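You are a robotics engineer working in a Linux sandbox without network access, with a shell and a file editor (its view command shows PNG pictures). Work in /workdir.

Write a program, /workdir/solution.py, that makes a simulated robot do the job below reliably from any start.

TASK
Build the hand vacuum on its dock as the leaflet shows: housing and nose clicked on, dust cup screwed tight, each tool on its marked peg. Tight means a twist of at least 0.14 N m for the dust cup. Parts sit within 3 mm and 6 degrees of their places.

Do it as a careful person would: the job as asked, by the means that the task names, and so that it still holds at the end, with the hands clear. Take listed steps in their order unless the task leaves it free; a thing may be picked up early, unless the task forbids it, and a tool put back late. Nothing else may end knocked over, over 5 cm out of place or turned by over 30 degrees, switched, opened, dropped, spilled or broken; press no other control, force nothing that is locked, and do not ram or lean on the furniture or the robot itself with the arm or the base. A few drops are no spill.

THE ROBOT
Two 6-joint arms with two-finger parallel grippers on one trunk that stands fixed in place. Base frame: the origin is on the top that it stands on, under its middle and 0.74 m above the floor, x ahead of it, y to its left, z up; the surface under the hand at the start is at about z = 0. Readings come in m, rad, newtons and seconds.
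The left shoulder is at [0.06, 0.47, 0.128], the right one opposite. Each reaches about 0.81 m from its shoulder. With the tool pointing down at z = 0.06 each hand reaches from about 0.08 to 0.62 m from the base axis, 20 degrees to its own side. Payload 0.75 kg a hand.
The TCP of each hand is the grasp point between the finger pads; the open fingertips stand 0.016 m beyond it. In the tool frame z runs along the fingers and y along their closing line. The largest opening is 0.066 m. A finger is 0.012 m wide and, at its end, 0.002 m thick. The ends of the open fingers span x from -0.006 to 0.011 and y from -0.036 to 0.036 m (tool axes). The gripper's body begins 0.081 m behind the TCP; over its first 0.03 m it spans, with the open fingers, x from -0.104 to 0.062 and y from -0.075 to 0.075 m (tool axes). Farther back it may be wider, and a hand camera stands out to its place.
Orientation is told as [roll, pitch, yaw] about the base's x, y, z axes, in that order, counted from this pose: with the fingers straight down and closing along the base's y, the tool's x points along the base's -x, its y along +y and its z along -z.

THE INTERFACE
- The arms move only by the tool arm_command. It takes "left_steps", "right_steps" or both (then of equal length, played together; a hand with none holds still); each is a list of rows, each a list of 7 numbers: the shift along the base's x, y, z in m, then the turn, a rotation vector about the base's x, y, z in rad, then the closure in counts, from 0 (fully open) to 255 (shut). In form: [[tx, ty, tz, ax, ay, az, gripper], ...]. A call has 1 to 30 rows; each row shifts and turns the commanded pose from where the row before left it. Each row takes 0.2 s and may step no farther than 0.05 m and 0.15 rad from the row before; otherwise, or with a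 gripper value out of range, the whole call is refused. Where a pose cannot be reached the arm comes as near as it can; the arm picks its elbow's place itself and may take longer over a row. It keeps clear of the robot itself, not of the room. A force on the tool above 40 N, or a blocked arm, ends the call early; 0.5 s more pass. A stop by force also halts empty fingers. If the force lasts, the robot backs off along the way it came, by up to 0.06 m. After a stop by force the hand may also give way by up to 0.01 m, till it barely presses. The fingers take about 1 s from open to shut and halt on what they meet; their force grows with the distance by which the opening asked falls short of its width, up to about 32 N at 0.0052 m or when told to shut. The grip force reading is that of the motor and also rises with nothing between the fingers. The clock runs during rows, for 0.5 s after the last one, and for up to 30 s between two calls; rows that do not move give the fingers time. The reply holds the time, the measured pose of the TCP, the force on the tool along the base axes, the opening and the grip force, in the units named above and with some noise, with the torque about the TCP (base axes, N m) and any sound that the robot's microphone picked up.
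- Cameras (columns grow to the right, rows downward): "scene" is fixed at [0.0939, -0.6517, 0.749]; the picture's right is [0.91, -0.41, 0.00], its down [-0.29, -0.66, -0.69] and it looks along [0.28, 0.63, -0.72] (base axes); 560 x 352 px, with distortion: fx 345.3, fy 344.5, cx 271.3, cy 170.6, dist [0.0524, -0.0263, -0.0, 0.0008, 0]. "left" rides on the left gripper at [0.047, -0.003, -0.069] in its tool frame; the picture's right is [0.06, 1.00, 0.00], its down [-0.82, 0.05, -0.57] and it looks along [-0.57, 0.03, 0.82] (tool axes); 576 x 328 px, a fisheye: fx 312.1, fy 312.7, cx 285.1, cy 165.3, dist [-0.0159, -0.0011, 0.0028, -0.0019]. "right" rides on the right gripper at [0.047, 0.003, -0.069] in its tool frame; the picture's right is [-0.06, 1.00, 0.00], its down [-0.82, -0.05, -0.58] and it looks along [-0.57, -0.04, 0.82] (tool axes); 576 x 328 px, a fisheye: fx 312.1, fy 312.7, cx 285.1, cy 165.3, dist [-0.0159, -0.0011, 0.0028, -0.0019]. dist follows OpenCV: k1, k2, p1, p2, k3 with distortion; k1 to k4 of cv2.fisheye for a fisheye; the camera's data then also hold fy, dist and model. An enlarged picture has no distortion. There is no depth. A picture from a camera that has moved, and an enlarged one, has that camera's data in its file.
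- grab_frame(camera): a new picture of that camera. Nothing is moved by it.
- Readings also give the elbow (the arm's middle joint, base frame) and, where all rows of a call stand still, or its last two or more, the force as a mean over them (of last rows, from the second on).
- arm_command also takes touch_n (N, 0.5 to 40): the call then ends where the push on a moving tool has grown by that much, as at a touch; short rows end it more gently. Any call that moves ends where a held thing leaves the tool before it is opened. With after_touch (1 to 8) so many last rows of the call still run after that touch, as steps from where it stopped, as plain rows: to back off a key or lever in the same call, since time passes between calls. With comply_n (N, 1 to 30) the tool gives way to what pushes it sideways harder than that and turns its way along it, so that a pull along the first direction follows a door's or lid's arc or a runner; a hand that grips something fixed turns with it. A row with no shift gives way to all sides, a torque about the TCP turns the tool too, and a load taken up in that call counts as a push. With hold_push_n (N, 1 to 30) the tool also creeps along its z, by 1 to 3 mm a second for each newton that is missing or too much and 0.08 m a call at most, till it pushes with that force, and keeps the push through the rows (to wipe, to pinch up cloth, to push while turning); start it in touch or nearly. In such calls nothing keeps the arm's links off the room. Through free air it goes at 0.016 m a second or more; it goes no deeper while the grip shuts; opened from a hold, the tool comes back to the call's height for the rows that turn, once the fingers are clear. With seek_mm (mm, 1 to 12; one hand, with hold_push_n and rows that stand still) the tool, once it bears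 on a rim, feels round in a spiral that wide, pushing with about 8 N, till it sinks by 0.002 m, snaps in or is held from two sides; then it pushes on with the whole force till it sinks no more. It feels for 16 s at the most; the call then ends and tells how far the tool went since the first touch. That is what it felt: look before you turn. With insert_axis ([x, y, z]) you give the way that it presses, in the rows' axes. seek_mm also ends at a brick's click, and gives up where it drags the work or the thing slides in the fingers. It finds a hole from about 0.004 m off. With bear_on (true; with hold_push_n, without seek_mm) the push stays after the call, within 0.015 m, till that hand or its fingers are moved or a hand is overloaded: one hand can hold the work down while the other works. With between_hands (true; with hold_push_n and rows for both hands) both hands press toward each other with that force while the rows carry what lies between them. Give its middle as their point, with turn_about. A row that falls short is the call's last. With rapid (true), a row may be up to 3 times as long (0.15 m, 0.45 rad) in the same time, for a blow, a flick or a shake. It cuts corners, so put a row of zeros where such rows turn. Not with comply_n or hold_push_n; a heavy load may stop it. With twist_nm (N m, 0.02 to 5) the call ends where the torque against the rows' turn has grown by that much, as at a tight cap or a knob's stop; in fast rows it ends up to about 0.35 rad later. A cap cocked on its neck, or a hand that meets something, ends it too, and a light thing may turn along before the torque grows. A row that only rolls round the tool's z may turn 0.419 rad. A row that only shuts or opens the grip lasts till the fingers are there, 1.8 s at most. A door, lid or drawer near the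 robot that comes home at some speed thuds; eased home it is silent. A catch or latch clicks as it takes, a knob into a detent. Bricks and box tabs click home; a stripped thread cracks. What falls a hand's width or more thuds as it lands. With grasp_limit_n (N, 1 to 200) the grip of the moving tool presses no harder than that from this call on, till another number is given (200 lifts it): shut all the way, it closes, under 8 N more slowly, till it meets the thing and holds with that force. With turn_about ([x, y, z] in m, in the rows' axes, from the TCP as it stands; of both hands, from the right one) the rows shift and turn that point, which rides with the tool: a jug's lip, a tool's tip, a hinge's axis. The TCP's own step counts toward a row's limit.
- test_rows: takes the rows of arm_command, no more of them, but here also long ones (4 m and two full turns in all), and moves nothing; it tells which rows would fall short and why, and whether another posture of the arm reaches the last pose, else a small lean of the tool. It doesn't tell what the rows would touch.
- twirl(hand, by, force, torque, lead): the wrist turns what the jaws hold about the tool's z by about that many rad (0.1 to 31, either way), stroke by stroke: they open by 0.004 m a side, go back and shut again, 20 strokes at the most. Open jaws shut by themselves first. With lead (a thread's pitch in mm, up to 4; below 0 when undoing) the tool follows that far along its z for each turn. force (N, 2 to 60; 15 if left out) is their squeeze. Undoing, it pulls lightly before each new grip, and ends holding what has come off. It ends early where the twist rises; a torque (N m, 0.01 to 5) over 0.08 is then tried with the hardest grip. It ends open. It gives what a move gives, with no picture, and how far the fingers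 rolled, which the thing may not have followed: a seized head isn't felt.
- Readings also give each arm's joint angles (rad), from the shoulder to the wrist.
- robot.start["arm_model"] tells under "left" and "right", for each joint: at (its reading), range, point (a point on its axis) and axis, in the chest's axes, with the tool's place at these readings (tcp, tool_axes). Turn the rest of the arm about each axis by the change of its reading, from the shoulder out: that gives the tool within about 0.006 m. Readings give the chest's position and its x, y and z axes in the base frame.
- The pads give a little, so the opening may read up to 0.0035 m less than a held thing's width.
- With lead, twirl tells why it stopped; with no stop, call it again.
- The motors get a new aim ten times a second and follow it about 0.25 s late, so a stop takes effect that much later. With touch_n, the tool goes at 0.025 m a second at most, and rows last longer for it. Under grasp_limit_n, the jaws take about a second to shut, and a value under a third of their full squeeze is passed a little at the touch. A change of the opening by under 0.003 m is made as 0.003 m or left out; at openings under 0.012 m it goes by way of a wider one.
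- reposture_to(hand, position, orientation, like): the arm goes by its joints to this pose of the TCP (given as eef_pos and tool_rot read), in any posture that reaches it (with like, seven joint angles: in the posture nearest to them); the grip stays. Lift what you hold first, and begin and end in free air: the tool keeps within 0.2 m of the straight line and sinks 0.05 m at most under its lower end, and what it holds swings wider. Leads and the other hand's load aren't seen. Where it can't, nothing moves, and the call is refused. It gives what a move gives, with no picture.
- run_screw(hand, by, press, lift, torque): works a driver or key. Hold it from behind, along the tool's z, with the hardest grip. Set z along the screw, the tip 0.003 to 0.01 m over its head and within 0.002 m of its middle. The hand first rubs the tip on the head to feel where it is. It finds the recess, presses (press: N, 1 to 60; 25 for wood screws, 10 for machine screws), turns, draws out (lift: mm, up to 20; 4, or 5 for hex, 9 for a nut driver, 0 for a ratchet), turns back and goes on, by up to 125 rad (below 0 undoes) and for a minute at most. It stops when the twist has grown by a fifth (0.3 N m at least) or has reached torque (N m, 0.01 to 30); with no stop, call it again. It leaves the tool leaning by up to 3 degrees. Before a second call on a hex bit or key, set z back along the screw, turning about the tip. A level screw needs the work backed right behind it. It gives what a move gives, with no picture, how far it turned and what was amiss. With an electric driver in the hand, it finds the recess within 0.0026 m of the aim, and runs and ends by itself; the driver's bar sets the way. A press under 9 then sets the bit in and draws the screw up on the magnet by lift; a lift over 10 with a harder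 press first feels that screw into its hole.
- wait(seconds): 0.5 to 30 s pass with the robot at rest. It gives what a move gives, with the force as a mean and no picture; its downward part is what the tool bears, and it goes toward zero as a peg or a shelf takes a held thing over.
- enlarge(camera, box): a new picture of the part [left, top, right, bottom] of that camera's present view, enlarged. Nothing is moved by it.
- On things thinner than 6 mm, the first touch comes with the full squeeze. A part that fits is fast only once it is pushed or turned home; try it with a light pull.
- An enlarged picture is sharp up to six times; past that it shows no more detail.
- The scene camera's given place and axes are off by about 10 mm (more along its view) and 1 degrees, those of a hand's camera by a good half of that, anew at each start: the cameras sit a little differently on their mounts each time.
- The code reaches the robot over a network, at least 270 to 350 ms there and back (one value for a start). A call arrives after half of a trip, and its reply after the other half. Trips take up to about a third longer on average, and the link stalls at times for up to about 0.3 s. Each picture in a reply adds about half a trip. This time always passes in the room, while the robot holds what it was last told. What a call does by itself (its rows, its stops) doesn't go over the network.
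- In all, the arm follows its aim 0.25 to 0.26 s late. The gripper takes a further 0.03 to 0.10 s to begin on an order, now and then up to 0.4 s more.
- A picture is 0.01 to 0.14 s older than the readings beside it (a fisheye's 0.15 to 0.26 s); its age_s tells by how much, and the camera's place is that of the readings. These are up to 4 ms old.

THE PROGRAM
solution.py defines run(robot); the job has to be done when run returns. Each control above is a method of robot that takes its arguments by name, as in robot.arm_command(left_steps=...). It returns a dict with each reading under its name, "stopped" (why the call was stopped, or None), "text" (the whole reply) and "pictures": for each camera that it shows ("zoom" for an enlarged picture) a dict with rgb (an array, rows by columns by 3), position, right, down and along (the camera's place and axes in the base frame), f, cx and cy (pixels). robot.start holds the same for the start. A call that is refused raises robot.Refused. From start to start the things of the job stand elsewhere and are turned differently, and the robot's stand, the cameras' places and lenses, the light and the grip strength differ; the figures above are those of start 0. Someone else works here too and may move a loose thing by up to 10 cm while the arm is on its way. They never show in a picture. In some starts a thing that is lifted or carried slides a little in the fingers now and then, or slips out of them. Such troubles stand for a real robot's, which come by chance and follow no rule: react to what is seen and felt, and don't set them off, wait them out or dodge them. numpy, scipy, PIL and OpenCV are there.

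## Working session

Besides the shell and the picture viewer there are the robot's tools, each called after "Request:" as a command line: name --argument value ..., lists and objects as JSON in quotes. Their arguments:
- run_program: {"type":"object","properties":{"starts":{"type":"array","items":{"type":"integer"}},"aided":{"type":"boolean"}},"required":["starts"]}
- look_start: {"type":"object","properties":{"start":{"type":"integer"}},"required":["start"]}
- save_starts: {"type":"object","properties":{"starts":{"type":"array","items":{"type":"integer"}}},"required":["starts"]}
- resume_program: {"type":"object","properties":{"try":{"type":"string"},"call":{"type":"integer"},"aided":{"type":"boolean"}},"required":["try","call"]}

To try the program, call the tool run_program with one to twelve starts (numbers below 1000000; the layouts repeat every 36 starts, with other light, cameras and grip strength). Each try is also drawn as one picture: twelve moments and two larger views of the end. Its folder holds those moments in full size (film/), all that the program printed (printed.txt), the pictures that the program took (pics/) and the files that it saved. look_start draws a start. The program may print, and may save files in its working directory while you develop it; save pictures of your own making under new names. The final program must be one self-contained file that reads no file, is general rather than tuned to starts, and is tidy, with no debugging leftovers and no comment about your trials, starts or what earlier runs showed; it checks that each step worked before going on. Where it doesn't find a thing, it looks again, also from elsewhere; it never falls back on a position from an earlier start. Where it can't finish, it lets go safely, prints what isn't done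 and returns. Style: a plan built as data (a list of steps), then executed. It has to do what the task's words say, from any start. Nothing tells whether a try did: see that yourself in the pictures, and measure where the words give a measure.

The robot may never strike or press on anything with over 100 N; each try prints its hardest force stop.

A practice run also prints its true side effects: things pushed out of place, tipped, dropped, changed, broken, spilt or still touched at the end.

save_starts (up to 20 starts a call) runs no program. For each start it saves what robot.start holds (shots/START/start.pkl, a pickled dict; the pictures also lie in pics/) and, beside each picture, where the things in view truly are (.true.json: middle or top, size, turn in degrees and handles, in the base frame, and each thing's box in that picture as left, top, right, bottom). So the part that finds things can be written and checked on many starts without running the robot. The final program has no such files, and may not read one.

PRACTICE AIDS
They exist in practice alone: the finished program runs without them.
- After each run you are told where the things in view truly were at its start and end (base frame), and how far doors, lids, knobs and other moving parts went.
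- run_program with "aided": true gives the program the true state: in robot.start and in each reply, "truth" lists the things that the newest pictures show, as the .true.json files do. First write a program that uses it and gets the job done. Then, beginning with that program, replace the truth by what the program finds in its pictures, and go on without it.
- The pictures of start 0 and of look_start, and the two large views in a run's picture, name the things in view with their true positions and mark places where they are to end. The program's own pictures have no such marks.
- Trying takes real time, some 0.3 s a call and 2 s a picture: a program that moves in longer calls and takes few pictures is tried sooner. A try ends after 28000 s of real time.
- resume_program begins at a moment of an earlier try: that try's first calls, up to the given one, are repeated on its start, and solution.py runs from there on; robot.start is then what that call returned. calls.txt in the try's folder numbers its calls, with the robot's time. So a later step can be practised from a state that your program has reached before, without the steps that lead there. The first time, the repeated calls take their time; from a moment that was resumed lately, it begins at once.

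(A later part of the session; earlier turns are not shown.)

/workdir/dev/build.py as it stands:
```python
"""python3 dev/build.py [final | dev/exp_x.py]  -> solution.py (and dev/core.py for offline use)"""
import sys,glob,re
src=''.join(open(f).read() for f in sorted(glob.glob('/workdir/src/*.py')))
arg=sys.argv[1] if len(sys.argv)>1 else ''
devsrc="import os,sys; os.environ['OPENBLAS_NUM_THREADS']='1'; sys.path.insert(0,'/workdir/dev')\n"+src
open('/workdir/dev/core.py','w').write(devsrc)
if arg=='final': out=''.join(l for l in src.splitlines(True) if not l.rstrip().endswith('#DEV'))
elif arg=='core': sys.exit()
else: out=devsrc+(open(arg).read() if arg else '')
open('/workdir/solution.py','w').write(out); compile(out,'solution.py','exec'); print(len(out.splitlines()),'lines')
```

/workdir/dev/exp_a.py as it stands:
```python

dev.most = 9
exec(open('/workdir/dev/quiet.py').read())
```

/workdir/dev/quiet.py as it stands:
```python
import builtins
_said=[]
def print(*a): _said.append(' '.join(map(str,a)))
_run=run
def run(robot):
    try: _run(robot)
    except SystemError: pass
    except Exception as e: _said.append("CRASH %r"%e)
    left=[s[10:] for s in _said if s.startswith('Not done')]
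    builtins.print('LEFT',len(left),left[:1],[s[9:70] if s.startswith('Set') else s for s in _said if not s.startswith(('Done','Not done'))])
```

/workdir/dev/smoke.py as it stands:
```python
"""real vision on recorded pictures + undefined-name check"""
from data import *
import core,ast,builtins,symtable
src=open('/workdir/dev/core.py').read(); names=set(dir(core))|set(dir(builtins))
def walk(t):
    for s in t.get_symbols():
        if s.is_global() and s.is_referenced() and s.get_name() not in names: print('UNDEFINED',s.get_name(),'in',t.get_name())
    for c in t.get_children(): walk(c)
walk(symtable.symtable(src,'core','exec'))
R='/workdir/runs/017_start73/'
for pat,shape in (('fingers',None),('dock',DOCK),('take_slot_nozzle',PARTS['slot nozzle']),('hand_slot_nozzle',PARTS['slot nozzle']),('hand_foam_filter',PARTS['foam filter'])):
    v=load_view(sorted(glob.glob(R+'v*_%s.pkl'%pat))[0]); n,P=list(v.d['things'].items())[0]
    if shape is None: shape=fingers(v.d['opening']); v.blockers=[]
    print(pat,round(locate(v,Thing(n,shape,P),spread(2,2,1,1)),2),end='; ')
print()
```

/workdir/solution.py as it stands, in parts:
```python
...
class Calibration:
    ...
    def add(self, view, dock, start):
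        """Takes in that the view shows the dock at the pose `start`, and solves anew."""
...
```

```bash
cd /workdir; awk '/===== put the wide/{p=1} p' runs/030_start202/log.txt | grep -v "follow\|kept\|checkpoint\|  spot\|stops so far\|settle\|reset\|compare\|  error" | cut -c1-200 | head -80; grep -h "calib" runs/030_start204/log.txt | tail -1;  grep -h "missed\|no way\|withdraw\|refused" runs/030_*/log.txt | cut -c1-150 | head
```

```text
 517   950   74 ===== put the wide nozzle on the dock
 523   968   75 look wide nozzle [('wide', 45, 0.88, 100), ('wide', 44, 0.88, 99), ('wide', 44, 0.87, 100), ('wide', 24, 0.51, 115), ('wide', 18, 0.37, 100), ('wide', 16, 0.35, 110)]
 523   968   75   fit [[0.44 0.47]] [ 0.4354 -0.4648  0.0126] 99.8
 523   968   75 plan 1.17 right tilt 52 direct
 526   976   75 reach wide nozzle right score 0.6 share 0.71 [ 0.3 -0.2  0.3  0.1 -0.  -0.2]
 531   985   75   shut 0.0254 for 0.026000000000000002 33.2
 533   987   75   in hand 0.52 moved [-0.6  0.4 -2.5 -0.2 -0.7 -0.1] width 0.0254
 533   987   75   over inf
 533   987   75 ##### TROUBLE the wide nozzle cannot be set down with this grip
 533   987   75    at [('carry_out', 2196), ('put', 2338), ('carry_over', 2012)]
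 536   992   76   in hand 0.53 moved [-0.1  0.   0.  -0.   0.1 -0.1] width 0.0254
 536   992   76   over 4.62
 538   995   76   in hand 0.55 moved [-0.  -0.  -0.   0.3 -0.   0.4] width 0.0251
 540   999   76     sink 4.5 off [-1.9  0.7  2.9  0.1  0.7  0.4] [-1.99  0.3   0.56  0.02  0.04 -0.01]
 541  1001   76     sink -6.0 off [-1.1  1.   1.5  0.7  0.4  0.4] [-4.88 -2.15 13.4  -0.43 -0.12 -0.07]
 549  1017   77 dock again [[0.55 0.53]] [ 0.5 -0.7 -1.3 -0.2  0.1 -0.1]
 557  1036   78     mouth [1.31 5.13] 0.2
 557  1036   78     mouth [1.1  4.96] -0.3
 561  1043   80 ===== put the wide nozzle on the dock
 565  1055   80 look wide nozzle [('wide', 45, 0.89, 99), ('wide', 45, 0.89, 99), ('wide', 39, 0.79, 99), ('wide', 22, 0.47, 78), ('wide', 21, 0.45, 77), ('wide', 18, 0.38, 95)]
 565  1055   80   fit [[0.42 0.44]] [ 0.4399 -0.3581  0.025 ] 99.4
 565  1055   80 plan 1.38 right tilt 52 direct
 568  1063   81 reach wide nozzle right score 0.51 share 0.81 [-0.4  0.9 -0.   0.3  0.1 -0.3]
 571  1068   81   shut 0.0251 for 0.026000000000000002 33.1
 573  1071   81   in hand 0.54 moved [-1.1  0.4 -2.2  0.3 -1.2 -0. ] width 0.0251
 573  1071   81   over inf
 573  1071   81 ##### TROUBLE the wide nozzle cannot be set down with this grip
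 573  1071   81    at [('carry_out', 2196), ('put', 2338), ('carry_over', 2012)]
 576  1075   81   in hand 0.53 moved [-0.  -0.   0.   0.   0.1  0.1] width 0.0251
 576  1075   81   over 4.33
 578  1077   81   in hand 0.54 moved [-0.  0.  0. -0. -0.  0.] width 0.0251
 580  1081   81     sink 4.5 off [0.7 0.4 3.1 0.2 0.  0.1] [ 0.03  0.08  0.64 -0.02  0.03  0.02]
 581  1083   81     sink -6.0 off [ 0.2  0.8  1.1  0.9  0.1 -0.2] [-1.94 -1.58 13.81 -0.46 -0.2  -0.09]
 589  1099   82 dock again [[0.56 0.52]] [-0.5 -0.5 -1.5 -0.3  0.2  0.1]
 597  1116   83     mouth [1.25 5.06] 0.4
 597  1116   83     mouth [1.03 4.88] -0.3
 601  1123   84 ===== put the wide nozzle on the dock
 605  1133   84 look wide nozzle [('wide', 46, 0.91, 99), ('wide', 45, 0.88, 98), ('wide', 42, 0.85, 102), ('wide', 23, 0.48, 94), ('wide', 23, 0.49, 87), ('wide', 21, 0.47, 113)]
 605  1133   84   fit [[0.45 0.54]] [ 0.4398 -0.3585  0.0248] 99.5
 605  1133   84 plan 1.61 right tilt 60 direct
 608  1140   85 reach wide nozzle right score 0.56 share 0.78 [ 0.5  0.6  0.1 -0.1 -0.1  0.1]
 613  1149   85   shut 0.0248 for 0.026000000000000002 33.5
 615  1151   85   in hand 0.51 moved [ 0.4  0.4 -3.5 -0.1 -1.5 -0.1] width 0.0248
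 615  1151   85   over 1.54
 621  1167   85   in hand 0.37 moved [-0.7 -0.2  0.8  6.9  0.4  4.7] width 0.0246
 624  1171   87   in hand 0.34 moved [-0.1  0.1  0.2  0.3 -0.7 -0.3] width 0.0246
 625  1176   88     sink 19.5 off [ 2.6  0.3 20.5 -0.1 -0.7 -0.8] [-0.57 -0.2   0.56  0.01  0.04  0.04]
 626  1178   88     sink 8.3 off [ 0.7  0.   8.6 -0.1 -0.5 -0.3] [ 0.63 -0.37  0.71  0.05  0.01 -0.02]
 627  1180   88     sink -3.0 off [ 1.   0.8 -0.3  0.2 -0.4 -0.3] [-1.19 -2.79  4.23 -0.04  0.11  0.  ]
 628  1181   88   short -0.3 
 632  1184   89 ===== look over the work
 638  1198   90 dock again [[0.55 0.55]] [ 1.1 -0.7 -0.7 -0.5  0.2 -0.4]
 650  1226   91     mouth [1.26 5.13] 0.7
 650  1226   91     mouth [1.07 4.95] -0.8
 654  1232   92 peak MB 646
  55    96    6   calib [[0.0, 0.4, -0.7, 0.5, -0.8, 0.4], [1.9, 0.7, -0.8, -6.4, -0.8, 1.1]] [ 0.3204 -0.0329] -89.9 worst 2.6
```

```bash
cd /workdir; cat src/a_geometry.py; sed -n 1,300p src/b_shapes.py
```

```text
"""Builds the hand vacuum on its dock.

The hand cameras calibrate the arms on the dock and find the parts by fitting their
shapes to the edges in the pictures. PLAN lists the leaflet's steps. Each part is
taken (and set down again where no grip suits both ends), lined up over its place
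under the eyes of both hands, put on, and looked at before the next step begins.
Lengths are in metres, except in the tables of shapes, which are in millimetres.
"""
import itertools
from collections import namedtuple
from contextlib import suppress
from copy import copy
from dataclasses import dataclass
from functools import cache, cached_property

import cv2
import numpy as np
from scipy.optimize import approx_fprime
from scipy.spatial import ConvexHull
from scipy.spatial.distance import cdist
from scipy.spatial.transform import Rotation
from hooks import log, keep, dev  #DEV

cv2.setNumThreads(1)
MM, DEG = 1e-3, np.pi / 180
UP = np.array([0.0, 0.0, 1.0])
ORIGIN, NOTHING = np.zeros(3), np.zeros((0, 3))
RANDOM = np.random.default_rng(0)


class Trouble(Exception):
    """A move or a look did not go as it should."""


class Stopped(Trouble):
    """The robot ended a move early."""


class Unseen(Trouble):
    """A picture does not show a thing where it was thought to be."""


class NoWay(Trouble):
    """No free way leads to a posture."""


# ---------------------------------------------------------------- geometry

def norm(v):
    return np.sqrt(np.square(v).sum(-1))


def unit(v):
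    return np.asarray(v) / (norm(v)[..., None] + 1e-12)


def wrap(angle, period=2 * np.pi):
    return (angle + period / 2) % period - period / 2


def grid(*axes):
    return np.array(list(itertools.product(*axes)), float)


def turn(vector):
    return Rotation.from_rotvec(vector).as_matrix()


def turn_of(axes):
    return Rotation.from_matrix(axes).as_rotvec()


def about(axis, angle):
    """Rotations about the coordinate axis 0, 1 or 2."""
    i, j = (axis + 1) % 3, (axis + 2) % 3
    R = np.zeros(np.shape(angle) + (3, 3))
    R[..., axis, axis] = 1
    R[..., i, i] = R[..., j, j] = np.cos(angle)
    R[..., j, i] = np.sin(angle)
    R[..., i, j] = -R[..., j, i]
    return R


def pose(position=(0, 0, 0), axes=np.eye(3)):
    T = np.zeros(np.broadcast_shapes(np.shape(position)[:-1], axes.shape[:-2]) + (4, 4))
    T[..., :3, :3], T[..., :3, 3], T[..., 3, 3] = axes, position, 1
    return T


def invert(T):
    return np.linalg.inv(T)


def carry(T, points):
    """Points of the frame T, told in the frame above it."""
    origin = T[..., :3, 3] if np.ndim(points) == 1 else T[..., None, :3, 3]
    return points @ np.swapaxes(T[..., :3, :3], -1, -2) + origin


def local(T, points):
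    return (points - T[:3, 3]) @ T[:3, :3]


def shifted(T, shift):
    return pose(T[..., :3, 3] + shift, T[..., :3, :3])


def backed(tools, distance):
    return shifted(tools, -distance * tools[..., :3, 2])


def nudged(T, step, pivot):
    """T turned by step[3:] about the pivot and shifted by step[:3]."""
    R = turn(step[3:])
    return pose(pivot + step[:3] + R @ (T[:3, 3] - pivot), R @ T[:3, :3])


def gap(goal, now, point=ORIGIN):
    """Shift of the point and turn that lead from one pose to the other."""
    return np.r_[carry(goal, point) - carry(now, point), turn_of(goal[:3, :3] @ now[:3, :3].T)]


def pointing(heading, tilt):
    """Axes of a tool that points along the heading, tilted up from straight down."""
    return about(2, heading) @ about(1, np.pi - tilt)


def lean(T):
    return np.arccos(np.clip(T[..., 2, 2], -1, 1))


def yaw(T):
    return np.arctan2(T[..., 1, 0], T[..., 0, 0])


def level(T):
    return pose(T[:3, 3], about(2, yaw(T)))


# ---------------------------------------------------------------- kinematics

LOWEST = np.array([-3.0, -1.7, 0.15, -2.95, 0.25, -2.95])
HIGHEST = np.array([3.0, 1.17, 3.0, 2.95, 2.1, 2.95])
UPPER_ARM, FOREARM, HAND = np.array([0.06, 0.0, 0.3]), 0.3, 0.2


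def shoulder(side):
    return np.array([0.06, 0.47 * side, 0.128])


def links(side, q):
    """Tool pose, elbow, wrist and joint axes. Side is 1 for the left arm, -1 for the right."""
    waist = about(2, -side * q[..., 0])
    elbow = shoulder(side) + waist @ about(1, q[..., 1]) @ UPPER_ARM
    forearm = waist @ about(1, q[..., 1] + q[..., 2]) @ about(2, -side * q[..., 3])
    wrist = elbow + FOREARM * forearm[..., 2]
    tool = forearm @ about(1, q[..., 4]) @ about(2, -side * q[..., 5])
    axes = np.stack([-side * waist[..., 2], waist[..., 1], waist[..., 1],
                     -side * forearm[..., 2], forearm[..., 1], -side * tool[..., 2]], -2)
    return pose(wrist + HAND * tool[..., 2], tool), elbow, wrist, axes


def forward(side, q):
    return links(side, q)[0]


def jacobian(side, q, point=ORIGIN):
    tool, elbow, wrist, axes = links(side, q)
    pivots = np.array([shoulder(side)] * 2 + [elbow] * 2 + [wrist] * 2)
    return np.c_[np.cross(axes, carry(tool, point) - pivots), axes].T


def inverse(side, T):
    """Joint angles for tool poses, NaN where a pose is out of reach."""
    d = T[..., :3, 3] - HAND * T[..., :3, 2] - shoulder(side)
    upper, crank = norm(UPPER_ARM), np.arctan2(UPPER_ARM[0], UPPER_ARM[2])
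    cosine = (norm(d) ** 2 - upper ** 2 - FOREARM ** 2) / (2 * upper * FOREARM)
    bend = np.arccos(np.clip(cosine, -1, 1))
    waist = np.arctan2(d[..., 1], d[..., 0])
    lift = (np.arctan2(norm(d[..., :2]), d[..., 2]) - crank
            - np.arctan2(FOREARM * np.sin(bend), upper + FOREARM * cosine))
    M = about(1, -(lift + bend + crank)) @ about(2, -waist) @ T[..., :3, :3]
    q = np.stack([-side * waist, lift, bend + crank,
                  -side * np.arctan2(M[..., 1, 2], M[..., 0, 2]), lean(M),
                  -side * np.arctan2(M[..., 2, 1], -M[..., 2, 0])], -1)
    reached = (abs(cosine) < 0.975) & (q > LOWEST).all(-1) & (q < HIGHEST).all(-1)
    return np.where(reached[..., None], q, np.nan)


def reachable(q):
    return np.isfinite(q[..., 0])


# ---------------------------------------------------------------- shapes
# A shape tells, in its own frame, which edges an eye sees (as points and tangents),
# which points it hides from an eye, and how far points are from it.

PAINTS = {  # ranges of brightness, red over green, green over blue (logarithms, 0 is the board), roughness
    'plain': [(-0.68, 1.5), (-0.15, 0.15), (-0.2, 0.15)],
    'mesh': [(-0.9, 1.5), (-0.05, 0.05), (-0.12, 0.06), (0.31, 9)],
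    'dark': [(-9, -0.52), (-0.2, 0.15), (-0.2, 0.15)],
    'white': [(0.1, 1.5), (-0.06, 0.04), (-0.1, 0.05)],
    'teal': [(-9, 0.3), (-9, -0.16), (-0.3, 0.1)],
    'yellow': [(-9, 0.4), (0.1, 0.48), (0.55, 9)],
    'orange': [(-9, 0.4), (0.42, 9), (0.1, 1.1)],
    'tan': [(-9, -0.2), (0.14, 0.55), (0.1, 0.6)]}
SOFTNESS = 0.15, 0.02, 0.04, 0.2  # of these ranges' ends
SPOT = 6 * MM


class Shape:
    def bound(self, corners):
        self.corners = corners
        self.middle = (corners.min(0) + corners.max(0)) / 2
        self.radius = norm(corners - self.middle).max()

    def sketch(self, eye):
        """A few edge points with tangents and weights, and a few spots with their paints."""
        points, tangents = self.edges(eye, self.radius / 11)
        return points, tangents, np.ones(len(points)), np.zeros((0, 3)), np.zeros(0, int)


def along_lines(lines, step):
    points, tangents = [np.zeros((0, 3))], [np.zeros((0, 3))]
    for a, b in lines:
        count = max(1, int(norm(b - a) / step + 0.5))
        points.append(a + np.outer((np.arange(count) + 0.5) / count, b - a))
        tangents.append(np.tile(unit(b - a), (count, 1)))
    return np.vstack(points), np.vstack(tangents)


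class Turned(Shape):
    """A body of revolution from rings (radius, height[, stretch along y]) round its section."""

    def __init__(self, rings, paints=()):
        self.paints, self.sketches = paints, {}
        self.rings = np.array([(*ring, 0)[:3] for ring in rings], float) * MM
        r, z, stretch = self.rings.T
        self.height, self.round = z.max(), not stretch.any()
        order = np.argsort(z)
        self.stretch = z[order], np.maximum.accumulate(stretch[order])
        section = np.zeros((int(self.height * 1e4) + 22, int(r.max() * 1e4) + 12), np.uint8)
        outline = np.c_[np.where(r > 0, r, -MM), z + MM] * 1e4
        cv2.fillPoly(section, [outline.round().astype(np.int32)], 1)
        self.solid = cv2.erode(section, np.ones((4, 4), np.uint8)) > 0
        filled = np.maximum.accumulate(section[:, ::-1], 1)[::5, ::-5]
        free = 1 - np.pad(filled, ((140, 140), (0, 140)))
        self.distances = (cv2.distanceTransform(free, cv2.DIST_L2, 5)
                          - cv2.distanceTransform(1 - free, cv2.DIST_L2, 5)) * 0.5 * MM
        self.bound(np.vstack([self.ring(k, np.arange(12) * np.pi / 6) for k in range(len(r))]))

    def ring(self, k, angle):
        r, z, stretch = self.rings[k % len(self.rings)]
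        sine = np.sin(angle)
        return np.stack([r * np.cos(angle), r * sine + stretch * np.sign(sine), z + 0 * angle], -1)

    def radial(self, x, y, z):
        return np.hypot(x, y if self.round else np.maximum(abs(y) - np.interp(z, *self.stretch), 0))

    def distance(self, points):
        x, y, z = np.moveaxis(points, -1, 0)
        rows, columns = self.distances.shape
        return self.distances[np.clip(z * 2e3 + 142.5, 0, rows - 1).astype(int),
                              np.minimum(self.radial(x, y, z) * 2e3, columns - 1).astype(int)]

    def hides(self, points, eye):
        ray, offset = unit(eye - points), self.middle - points
        ahead = (offset * ray).sum(1)
        half = np.sqrt(np.maximum(ahead ** 2 - norm(offset) ** 2 + self.radius ** 2, 0))
        near, far = np.maximum(ahead - half, 0.3 * MM), np.minimum(ahead + half, norm(eye - points))
        hidden = near < far
        t = (near[hidden, None] + np.outer((far - near)[hidden], np.linspace(0, 1, 90) ** 1.3)).astype(np.float32)
        points, ray = points[hidden].astype(np.float32), ray[hidden].astype(np.float32)
        hidden[hidden] = self.fills(*(points[:, k, None] + t * ray[:, k, None] for k in range(3))).any(1)
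        return hidden

    def fills(self, x, y, z):
        rows, columns = self.solid.shape
        return self.solid[np.clip(z * 1e4 + 10.5, 0, rows - 1).astype(int),
                          np.minimum(self.radial(x, y, z) * 1e4 + 0.5, columns - 1).astype(int)]

    def sketch(self, eye):
        sight = unit(eye - self.middle)
        heading = np.arctan2(sight[1], sight[0])
        key = round(np.arccos(sight[2]) / 0.12), 0 if self.round else round(heading / 0.2)
        if key not in self.sketches:
            axes = about(2, key[1] * 0.2) @ about(1, key[0] * 0.12)
            self.sketches[key] = *self.outline(axes), *self.painted_spots(axes)
        points, tangents, weights, spots, paints = self.sketches[key]
        R = about(2, -heading * self.round)
        return points @ R, tangents @ R, weights, spots @ R, paints

    def outline(self, axes):
        """Edges seen against the last of the axes. Those that run together share their weight."""
        points, tangents = self.edges(self.middle + 0.35 * axes[:, 2], SPOT)
        flat, runs = points @ axes[:, :2], tangents @ axes[:, :2]
        apart, ways = flat[:, None] - flat, unit(runs)
        along, across = (apart * ways).sum(2), (apart * ways[:, ::-1] * (1, -1)).sum(2)
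        crowd = np.exp(-np.pi * (along / SPOT) ** 2 - (across / (3 * MM)) ** 2) * (ways @ ways.T) ** 4
        return points, tangents, norm(runs) / np.maximum(crowd @ norm(runs), 1)

    def painted_spots(self, axes):
        across = np.arange(-self.radius, self.radius, SPOT)
        depths = np.outer(np.linspace(self.radius, -self.radius, 120), UP)
        rays = self.middle + (grid(across, across, [0])[:, None] + depths) @ axes.T
        hits = self.fills(*np.moveaxis(rays, -1, 0))
        spots = rays[hits.any(1), hits.argmax(1)[hits.any(1)]]
        paints = np.zeros(len(spots), int)
        for name, bottom, top, radius in self.paints:
            paints[(spots[:, 2] > bottom * MM) & (spots[:, 2] < top * MM)
                   & (self.radial(*spots.T) < radius * MM)] = list(PAINTS).index(name)
        return spots, paints

    def edges(self, eye, step):
        points, tangents, lines = [], [], []
        around = np.linspace(0, 2 * np.pi, 181)
        for k, (r, z, stretch) in enumerate(self.rings):
            if r == 0:
                continue
            count = 2 * max(4, int(np.pi * r / step))
            angle = (np.arange(count) + 0.5) * 2 * np.pi / count
            points.append(self.ring(k, angle))
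            tangents.append(np.c_[-np.sin(angle), np.cos(angle), 0 * angle])
            if stretch > step:
                lines += [np.array([(x, -stretch, z), (x, stretch, z)]) for x in (r, -r)]
            rise = self.rings[(k + 1) % len(self.rings)] - self.rings[k]
            if rise[1] > 0.5 * MM and r + rise[0] > 0:
                level = self.rings[k] + rise * (eye[2] - z) / rise[1]
                facing = (eye[0] * np.cos(around) + eye[1] * np.sin(around)
                          - level[0] - level[2] * abs(np.sin(around)))
                for j in np.flatnonzero(facing[:-1] * facing[1:] < 0):
                    limb = around[j] + around[1] * facing[j] / (facing[j] - facing[j + 1])
                    lines.append((self.ring(k, limb), self.ring(k + 1, limb)))
        straight = along_lines(lines, step)
        points, tangents = np.vstack(points + [straight[0]]), np.vstack(tangents + [straight[1]])
        seen = ~self.hides(points, eye)
        return points[seen], tangents[seen]


class Hull(Shape):
    """A convex body round some corners, with the straight edges that show on it."""

    def __init__(self, corners, lines=()):
        self.bound(np.array(corners, float) * MM)
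        self.planes = np.unique(ConvexHull(self.corners).equations.round(6), axis=0)
        self.lines = np.array(lines, float) * MM

    def distance(self, points):
        return (points @ self.planes[:, :3].T + self.planes[:, 3]).max(-1)

    def hides(self, points, eye):
        out = points @ self.planes[:, :3].T + self.planes[:, 3] + 0.5 * MM
        slope = (eye - points) @ self.planes[:, :3].T + 1e-12
        enter = np.where(slope < 0, -out / slope, 0).max(1, initial=0)
        return enter < np.where(slope > 0, -out / slope, 1).min(1, initial=1)

    def edges(self, eye, step):
        return along_lines(self.lines, step)


class Slab(Hull):
    """A box whose edges are rounded."""

    def __init__(self, length, width, bottom, top, rounding):
        super().__init__(grid((-length / 2, length / 2), (-width / 2, width / 2), (bottom, top)))
        self.rounding = rounding * MM
        self.core = self.corners.max(0) - self.middle - self.rounding

    def hides(self, points, eye):
        return super().hides(points + UP * self.rounding, eye)

    def edges(self, eye, step):
        lines = []
        for k, a, b, way in itertools.product(range(3), *[(1, -1)] * 3):
            run, signs = np.eye(3)[k], np.roll([0, a, b], k)
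            centre = self.middle + self.core * signs
            sight = (eye - centre) * (1 - run)
            sine = min(1, self.rounding / norm(sight))
            normal = sine * unit(sight) + way * np.sqrt(1 - sine ** 2) * np.cross(run, unit(sight))
            if (normal * signs).min() >= 0 and normal[2] > -0.5:
                lines.append(centre + self.rounding * normal + np.outer((-1, 1), run * self.core))
        return along_lines(lines, step)


class Group(Shape):
    """Shapes that belong together, each with its pose."""

    def __init__(self, members):
        self.members = members
        self.bound(np.vstack([carry(T, shape.corners) for shape, T in members]))

    def distance(self, points):
        return np.min([shape.distance(local(T, points)) for shape, T in self.members], 0)

    def hides(self, points, eye, but=None):
        hidden = np.zeros(len(points), bool)
        for k, (shape, T) in enumerate(self.members):
            if k != but:
                hidden |= shape.hides(local(T, points), local(T, eye))
        return hidden

    def edges(self, eye, step):
        points, tangents = [], []
        for k, (shape, T) in enumerate(self.members):
            own, runs = shape.edges(local(T, eye), step)
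            seen = ~self.hides(carry(T, own), eye, but=k)
            points.append(carry(T, own[seen]))
            tangents.append(runs[seen] @ T[:3, :3].T)
        return np.vstack(points), np.vstack(tangents)


class Squashed(Shape):
    """A soft shape, pinched to a share of its width along a line."""

    def __init__(self, shape, line, share):
        bulge = share ** -0.17
        self.map = bulge * np.eye(3) + (share - bulge) * np.outer(line, line)
        self.shape, self.back, self.round = shape, np.linalg.inv(self.map), shape.round
        self.bound(shape.corners @ self.map)

    def distance(self, points):
        return self.shape.distance(points @ self.back)

    def hides(self, points, eye):
        return self.shape.hides(points @ self.back, eye @ self.back)

    def edges(self, eye, step):
        points, tangents = self.shape.edges(eye @ self.back, step)
        return points @ self.map, unit(tangents @ self.map)


@dataclass(eq=False)
class Thing:
    name: str
    shape: Shape
    pose: np.ndarray

    @property
    def centre(self):
        return carry(self.pose, self.shape.middle)

    def at(self, where):
        return Thing(self.name, self.shape, where)


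# The gripper, in the tool frame. A finger's y counts from its inner face.
FINGER_LEVELS = [(16, -2, 10, 0, 2), (8, -5, 11, 0.5, 5), (0, -8, 12, 1, 9), (-10, -11, 14, 2, 13),
                 (-21, -15, 17, 3, 18), (-33, -20, 23, 4, 23), (-45, -24, 30, 5, 27),
                 (-58, -28, 28, 6, 29), (-76, -20, 20, 6, 29)]  # z, range of x, range of y
FINGER_POINTS = np.vstack([grid((x0, (x0 + x1) / 2, x1), (y0, y1), (z,))
                           for z, x0, x1, y0, y1 in FINGER_LEVELS])
FINGER = Hull(FINGER_POINTS, [[(8.7, 0, 15.1), (-0.4, -0.2, 14.7)],
                              [(-1.5, 0, 13.8), (-14.2, 3.6, -20.6)],
                              [(8.7, 1.8, 14.7), (15.6, 17.5, -20.3)]])
PALM = Group([(Hull(grid(*box)), pose()) for box in (
    [(-22, 25), (-77, 77), (-102, -77)], [(-42, 25), (-35, 35), (-230, -102)],
    [(-115, -42), (-25, 25), (-145, -100)])])
PALM_BALLS = np.vstack([grid((-8, 12), np.linspace(-64, 64, 7), (-90,), (16,)),
                        [(50, 0, -87, 17), (-88, 0, -122, 31), (-55, 0, -128, 20),
                         (-10, 0, -128, 40), (0, 0, -168, 42), (0, 0, -205, 42)]]) * MM
WIDEST = 66 * MM


def finger_points(opening):
    one = FINGER_POINTS * MM + np.multiply.outer(opening, (0, 0.5, 0))[..., None, :]
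    return np.concatenate([one, one * (1, -1, 1)], -2)


def fingers(opening):
    return Group([(FINGER, pose((0, way * opening / 2, 0), np.diag([1.0, way, 1.0])))
                  for way in (1, -1)])


# The dock: its origin is on the board, its x runs from the socket to the pegs.
SOCKET_AT = np.array([-65, 0, 16]) * MM
PEGS_AT = np.array([(2.15, 8, 16), (47.15, 8, 16), (92.15, 8, 16)]) * MM
SOCKET = Turned([(0, -2), (33, -0.1), (33, 16), (31, 18), (27.6, 18), (25.6, 16), (25.6, 0),
                 (14, 0), (12, 0), (6, 0), (4, 0), (0, 0)])
PEG = Turned([(0, -0.1), (9.5, -0.1), (9.5, 16), (7.5, 18), (0, 18)])
PLATE = Slab(240, 100, 1.5, 15.9, 4.85)
DOCK = Group([(PLATE, pose()), (SOCKET, pose(SOCKET_AT))] + [(PEG, pose(place)) for place in PEGS_AT])
BOARD_TOP = 12 * MM
BOARD = Slab(320, 780, 0, 12, 0.5)
CARD = [(48, 210, 265), (-96, 210, 3), (-96, -210, 3), (48, -210, 265)]
LEAFLET = Hull(CARD + [(96, 210, 0), (96, -210, 0)], list(zip(CARD, CARD[1:])))

# The parts stand on z = 0. Each has its rings, and paints from one height to another, out to a radius.
PARTS = {
    'battery handle': Turned(
        [(0, 0), (23, 0), (25, 2), (25, 58), (21.5, 58), (21.5, 68.8), (20.5, 70), (19.7, 70),
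         (18.5, 68.8), (18.5, 58), (0, 58)], [('teal', -1, 58, 99), ('dark', 58, 99, 99)]),
```

```bash
cd /workdir; cat src/g_finding.py
```

```text
# ---------------------------------------------------------------- finding things

Guess = namedtuple('Guess', 'thing evidence share')


def evidence(view, things, shifts=np.zeros((1, 3)), leeway=0.7 * MM):
    """How much the picture speaks for each thing at each shift, counted in spots."""
    if len(shifts) > 2000:
        return np.hstack([evidence(view, things, half, leeway) for half in np.array_split(shifts, 2)])
    pixels = leeway * view.focal / norm(things[0].centre - view.eye)
    blur = min((0, 1, 2, 4, 8, 12), key=lambda blur: abs(np.hypot(blur, 1) - pixels))
    lines, lens, scores = view.lines(blur, masked=True), view.lens, []
    moves = (lens @ shifts.T).astype(np.float32)[:, :, None]
    for thing in things:
        points, tangents, weights, spots, paints = thing.shape.sketch(local(thing.pose, view.eye))
        rays = lens @ (carry(thing.pose, np.vstack([points, spots])) - view.eye).T
        count, runs = len(points), lens @ thing.pose[:3, :3] @ tangents.T
        wanted = -doubled(unit((runs[:2] * rays[2, :count] - rays[:2, :count] * runs[2]).T))
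        x, y, z = moves + rays.astype(np.float32)[:, None]
        x, y = x / np.maximum(z, MM), y / np.maximum(z, MM)
        found = unpacked(lines, x[:, :count], y[:, :count])
        agree = np.clip(found[..., 0] * wanted[:, 0] + found[..., 1] * wanted[:, 1], 0, 1)
        scores.append((agree - 0.3 * found[..., 2]) @ weights.astype(np.float32))
        if len(spots):
            x, y, (_, rows, columns) = x[:, count:] / 2, y[:, count:] / 2, view.tones.shape
            y = np.where((y > 0) & (y < rows - 1), y + paints.astype(np.float32) * rows, -9)
            scores[-1] += 0.4 * unpacked(view.tones.reshape(-1, columns), x, y).sum(1)
    return np.array(scores)


def certainty(view, thing):
    """The evidence for a part as a share of the most that there could be."""
    _, _, weights, _, paints = thing.shape.sketch(local(thing.pose, view.eye))
    return evidence(view, [thing]).item() / (0.7 * weights.sum() + 0.4 * np.where(paints, 1, 0.15).sum())


def level_grid(across, along, step):
    return grid(np.arange(-across, across + 1e-6, step), np.arange(-along, along + 1e-6, step), [0])


def best_guesses(things, shifts, scores, count, alike=3):
    """The things that score best, each at its best shift. Few of one name point the same way."""
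    guesses = []
    for k in np.argsort(-scores.max(1)):
        twins = [other for other in guesses if other.name == things[k].name
                 and other.pose[:3, 2] @ things[k].pose[:3, 2] > 0.8]
        if len(twins) < alike:
            guesses.append(things[k].at(shifted(things[k].pose, shifts[scores[k].argmax()])))
        if len(guesses) == count:
            break
    return guesses


def swings(view, tool, thing, others):
    """The likeliest poses of a held part that may have swung round the line between the fingers."""
    shifts = grid(np.arange(-20, 21, 2.5), [0], np.arange(-20, 21, 2.5)) @ tool[:3, :3].T * MM
    tries = [thing.at(nudged(thing.pose, np.r_[0, 0, 0, angle * tool[:3, 1]], carry(tool, 6 * MM * UP)))
             for angle in np.arange(-96, 97, 6) * DEG]
    scores = np.array([agreement(view, swung, np.c_[shifts, 0 * shifts], others) for swung in tries])
    return best_guesses(tries, shifts, scores - 1.5 * np.median(scores, 1, keepdims=True), 12, alike=4)


def find_dock(views):
    """The view that shows the dock best and the dock in it, which may yet be some degrees off."""
    shifts, found = level_grid(0.2, 0.2, 0.01), []
    for view in views:
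        middle = view.on_level(view.size[None] / 2, BOARD_TOP)[0]
        turned = [Thing('dock', DOCK, pose(middle, about(2, angle))) for angle in np.arange(30) * np.pi / 15]
        for dock in best_guesses(turned, shifts, evidence(view, turned, shifts, 6 * MM), 3):
            locate(view, dock, spread(8, 18, 3, 5), scales=[1])
            found.append((evidence(view, [dock]).item(), view, dock))
        if max(score for score, _, _ in found) > 90:
            break
    log('dock guesses', np.round([f[0] for f in found], 1))  #DEV
    if not found:
        raise Unseen('no picture shows the dock')
    return max(found, key=lambda entry: entry[0])[1:]


def find_upright(views, name, shape, middle, across, along):
    """A big thing that stands about square to the robot, somewhere round the middle."""
    thing = Thing(name, shape, pose(middle))
    for reach, step in ((1, 8 * MM), (0.1, 2 * MM)):
        shifts = level_grid(across * reach, along * reach, step)
        turned = [thing.at(thing.pose @ pose(axes=about(2, k * step / shape.radius))) for k in range(-3, 4)]
        scores = sum(evidence(view, turned, shifts, step) for view in views)
        thing, = best_guesses(turned, shifts, scores, 1)
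    log(name, thing.pose[:3, 3], yaw(thing.pose) / DEG, scores.max())  #DEV
    return thing


def ground(points, floors):
    """The height of the table, the board or the dock's plate under each point."""
    height = np.zeros(points.shape[:-1])
    for floor in floors:
        slab = PLATE if floor.shape is DOCK else floor.shape
        over = slab.distance(local(floor.pose, points) * (1, 1, 0) + slab.middle) < 0
        height = np.maximum(height, over * (floor.pose[2, 3] + slab.corners[:, 2].max()))
    return height


def resting(name, axes, spot, floors):
    """The part with these axes and its middle over the spot, let down on the ground."""
    shape = PARTS[name]
    corners = (shape.corners - shape.middle) @ axes.T
    middle = np.r_[spot[:2], (ground(corners + spot, floors) - corners[:, 2]).max()]
    return Thing(name, shape, pose(middle - axes @ shape.middle, axes))


def leeway(thing, board):
    """How far a part can roll either way before it leaves the board. Endless if it has no call to."""
    ends = carry(thing.pose, np.outer((0, thing.shape.height), UP))
    if not thing.shape.round or abs(thing.pose[2, 2]) > 0.7 or not ground(ends, [board]).any():
        return np.inf
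    ways = np.arange(-60, 61) * MM
    off = ground(thing.centre + np.outer(ways, unit(np.cross(thing.pose[:3, 2], UP))), [board]) == 0
    return abs(ways[off]).min(initial=np.inf)


def attitudes(name):
    """Axes of the part as it may stand or lie on level ground."""
    spins = [0] if PARTS[name].round else np.arange(6) * np.pi / 6
    ways = [*grid([0], (0, np.pi), spins), *grid(np.arange(20) * np.pi / 10, [LYING[name] * DEG], [0])]
    return [about(2, heading) @ about(1, tilt) @ about(2, spin) for heading, tilt, spin in ways]


TABLE_ROWS, TABLE_COLUMNS = 126, 262
TABLE = grid(np.arange(TABLE_ROWS) * 5 + 20, np.arange(TABLE_COLUMNS) * 5 - 655, [28]) * MM


def peaks(values, least):
    """The spots of the table where the values peak, the highest first."""
    values = values.reshape(TABLE_ROWS, TABLE_COLUMNS).astype(np.float32)
    found = np.flatnonzero((values == cv2.dilate(values, np.ones((9, 9)))) & (values > least))
    return list(TABLE[found[np.argsort(-values.ravel()[found])]])


def odd_spots(views, known):
    """Spots where the views agree on colours or bent edges that no known thing accounts for."""
    votes, voters = np.zeros((2, len(TABLE)))
    for view in views:
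        mask = view.open_ground(known)[::2, ::2]
        field = cv2.resize(view.field(0), mask.shape[::-1], interpolation=cv2.INTER_AREA)
        colour = (1 + unpacked(view.tones[[2, 4, 5, 6, 7]].max(0))) / 2
        layers = np.dstack([field, norm(field), colour, np.ones_like(mask)]) * mask[..., None]
        layers = cv2.GaussianBlur(layers, (0, 0), 0.007 * view.focal / view.eye[2])
        odd = 3 * (layers[..., 2] - norm(layers[..., :2])) + layers[..., 3]
        pixels = view.project(TABLE).reshape(TABLE_ROWS, TABLE_COLUMNS, 2) / 2
        vote, voter = sample(np.dstack([odd, layers[..., 4]]) * mask[..., None], pixels).reshape(-1, 2).T
        votes, voters = votes + vote, voters + voter
    return peaks(votes / (voters + 0.3), 0.08)


def likely_spots(views, name, known, floors):
    """Spots where the part, standing or lying, would fit the views best."""
    things = [resting(name, axes, np.zeros(3), ()) for axes in attitudes(name)[::2]]
    shifts = TABLE * (1, 1, 0) + np.outer(ground(TABLE, floors), UP)
    scores, voters = np.zeros((len(things), len(TABLE))), np.zeros(len(TABLE))
    for view in views:
        seen = view.shows(shifts + 0.025 * UP, known)
        if seen.any():
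            scores[:, seen] += evidence(view, things, shifts[seen], 4 * MM)
        voters += seen
    return peaks(scores.max(0) / (voters + 1), 0)


def clashes(thing, others):
    """Whether the thing reaches deep into any of the others."""
    points = carry(thing.pose, np.vstack([thing.shape.corners, thing.shape.middle]))
    return any(other.shape.distance(local(other.pose, points)).min() < -8 * MM
               or norm(other.centre - thing.centre) < 28 * MM for other in others)


def refine(views, thing, flat):
    """Shifts and turns a part in ever smaller steps to where the views speak most for it."""
    turns = np.vstack([np.zeros(3), UP, -UP] if flat else [np.zeros(3), np.eye(3), -np.eye(3)])
    for step in np.array([4, 2.5, 1.5, 1]) * MM:
        tries = [thing.at(nudged(thing.pose, np.r_[0, 0, 0, vector], thing.centre))
                 for vector in turns * 1.4 * step / thing.shape.radius]
        nudges = grid(*[np.arange(-2, 3)] * 3) * step * (1, 1, 0.3 if flat else 0.8)
        scores = sum(evidence(view, tries, nudges, 0.7 * step) for view in views)
        thing, = best_guesses(tries, nudges, scores, 1)
    return Guess(thing, scores.max() / len(views), np.mean([certainty(view, thing) for view in views]))


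def perched(views, thing, height):
    """The likeliest guess at a part that may be stuck askew, up to so high over its place."""
    tips = [np.zeros(3), *(tilt * DEG * about(2, k * np.pi / 4)[0] for tilt, k in grid((12, 24, 36), range(8)))]
    tries = [thing.at(nudged(thing.pose, np.r_[0, 0, 0, tip], thing.pose[:3, 3])) for tip in tips]
    shifts = grid(*[np.arange(-8, 9, 4)] * 2, np.arange(0, height / MM + 8, 4)) * MM
    scores = sum(evidence(view, tries, shifts, 3 * MM) for view in views)
    return ranked(refine(views, guess, flat=False) for guess in best_guesses(tries, shifts, scores, 3))[0]


def explain(views, spot, names, known, floors):
    """The parts that may lie at the spot, the likeliest first."""
    around = spot + level_grid(0.03, 0.03, 0.02)
    worth = [view.shows(around, known).mean() ** 3 * min(unit(view.eye - spot)[2], 0.85)
             / norm(view.eye - spot) for view in views]
    views = [views[k] for k in np.argsort(worth)[::-1][:5] if worth[k] > 0.2 * max(worth)]
    if not views:
        return []
    ways = level_grid(0.048, 0.048, 0.048)
    slope = np.cross(ground(spot + ways, floors) @ ways, UP).round(6)
    things = [resting(name, axes, spot, floors) for name in names for axes in attitudes(name)]
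    if slope.any():
        tip = np.r_[0, 0, 0, 19 * DEG * unit(slope)]
        things += [thing.at(nudged(thing.pose, tip, thing.centre)) for thing in things]
    shifts = level_grid(0.036, 0.036, 0.004)
    scores = sum(evidence(view, things, shifts, 3 * MM) for view in views[:3])
    things = best_guesses(things, shifts, scores, 8, alike=2)
    if not slope.any():
        things = [resting(thing.name, thing.pose[:3, :3], thing.centre, floors) for thing in things]
    guesses = [refine(views, thing, flat=not slope.any()) for thing in things]
    return ranked(guess for guess in guesses if not clashes(guess.thing, known))


def ranked(guesses):
    return sorted(guesses, key=lambda guess: -guess.evidence)


def find_parts(views, names, known, floors):
    """Finds as many of the named parts as it can: the plain ones first, then the rest among them."""
    found = []
    for least in (0.45, 0.25):
        taken = [*known, *(guess.thing for guess in found)]
        left = [name for name in names if all(name != thing.name for thing in taken)]
        spots = odd_spots(views, taken)[:len(left) + 5] if left else []
        if least < 0.45:
            spots += [spot for name in left for spot in likely_spots(views, name, taken, floors)[:2]]
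        guesses = []
        for k, spot in enumerate(spots):
            if all(norm(spot - other) > 0.02 for other in spots[:k]):
                own = explain(views, spot, left, taken, floors)  #DEV
                log('  spot', spot[:2], [(g.thing.name.split()[0], int(g.evidence), round(float(g.share), 2), int(lean(g.thing.pose) / DEG)) for g in own[:5]])  #DEV
                guesses += own; continue  #DEV
                guesses += explain(views, spot, left, taken, floors)
        for guess in ranked(guesses):
            if guess.thing.name in left and not clashes(guess.thing, taken):
                left.remove(guess.thing.name)
                taken.append(guess.thing)
                found += [guess] * bool(guess.share > least)
    return found
```

```bash
cd /workdir; python3 dev/build.py dev/exp_a.py >/dev/null; (cd dev; timeout 500 python3 smoke.py 2>&1 | grep -v "in top" | tail -5); python3 dev/build.py final; cp solution.py tmp/final_v2.py; grep -n "DEV\|log(\|keep(\|dev\.\|open(\|pickle\|truth" solution.py | head; awk 'length>119' solution.py | head; python3 - <<'E'
import ast,re,collections
src=open('/workdir/solution.py').read(); t=ast.parse(src)
words=collections.Counter(re.findall(r'[A-Za-z_][A-Za-z_0-9]*',src))
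names=set()
for n in ast.walk(t):
    if isinstance(n,(ast.FunctionDef,ast.ClassDef)): names.add(n.name)
    if isinstance(n,ast.Name) and isinstance(n.ctx,ast.Store): names.add(n.id)
    if isinstance(n,ast.alias): names.add((n.asname or n.name).split('.')[0])
    if isinstance(n,ast.Attribute) and isinstance(n.ctx,ast.Store): names.add(n.attr)
print('used once:',[n for n in names if words[n]<2])
for f in ast.walk(t):
    if isinstance(f,ast.FunctionDef):
        st={n.id for n in ast.walk(f) if isinstance(n,ast.Name) and isinstance(n.ctx,ast.Store)}
        ld={n.id for n in ast.walk(f) if isinstance(n,ast.Name) and isinstance(n.ctx,ast.Load)}
        if st-ld-{'_'}: print(f.name,'unused',st-ld-{'_'})
E
cd /tmp && python3 -c "
import runpy; g=runpy.run_path('/workdir/solution.py'); print([str(s) for s in g['PLAN']][:4])"
```

```text
fingers 0.71; dock 0.54; take_slot_nozzle 0.61; hand_slot_nozzle 0.56; hand_foam_filter 0.31; 
2388 lines
570:        image = cv2.GaussianBlur(np.log(self.rgb.astype(np.float32) + 25), (0, 0), 1.0)
610:        image = cv2.GaussianBlur(np.log(self.rgb.astype(np.float32) + 8), (0, 0), 1.0)[::2, ::2]
used once: ['__str__']
['find the dock and the parts', 'keep the parts from rolling off the board', 'put the battery handle on the dock', 'put the fan motor on the battery handle']
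```

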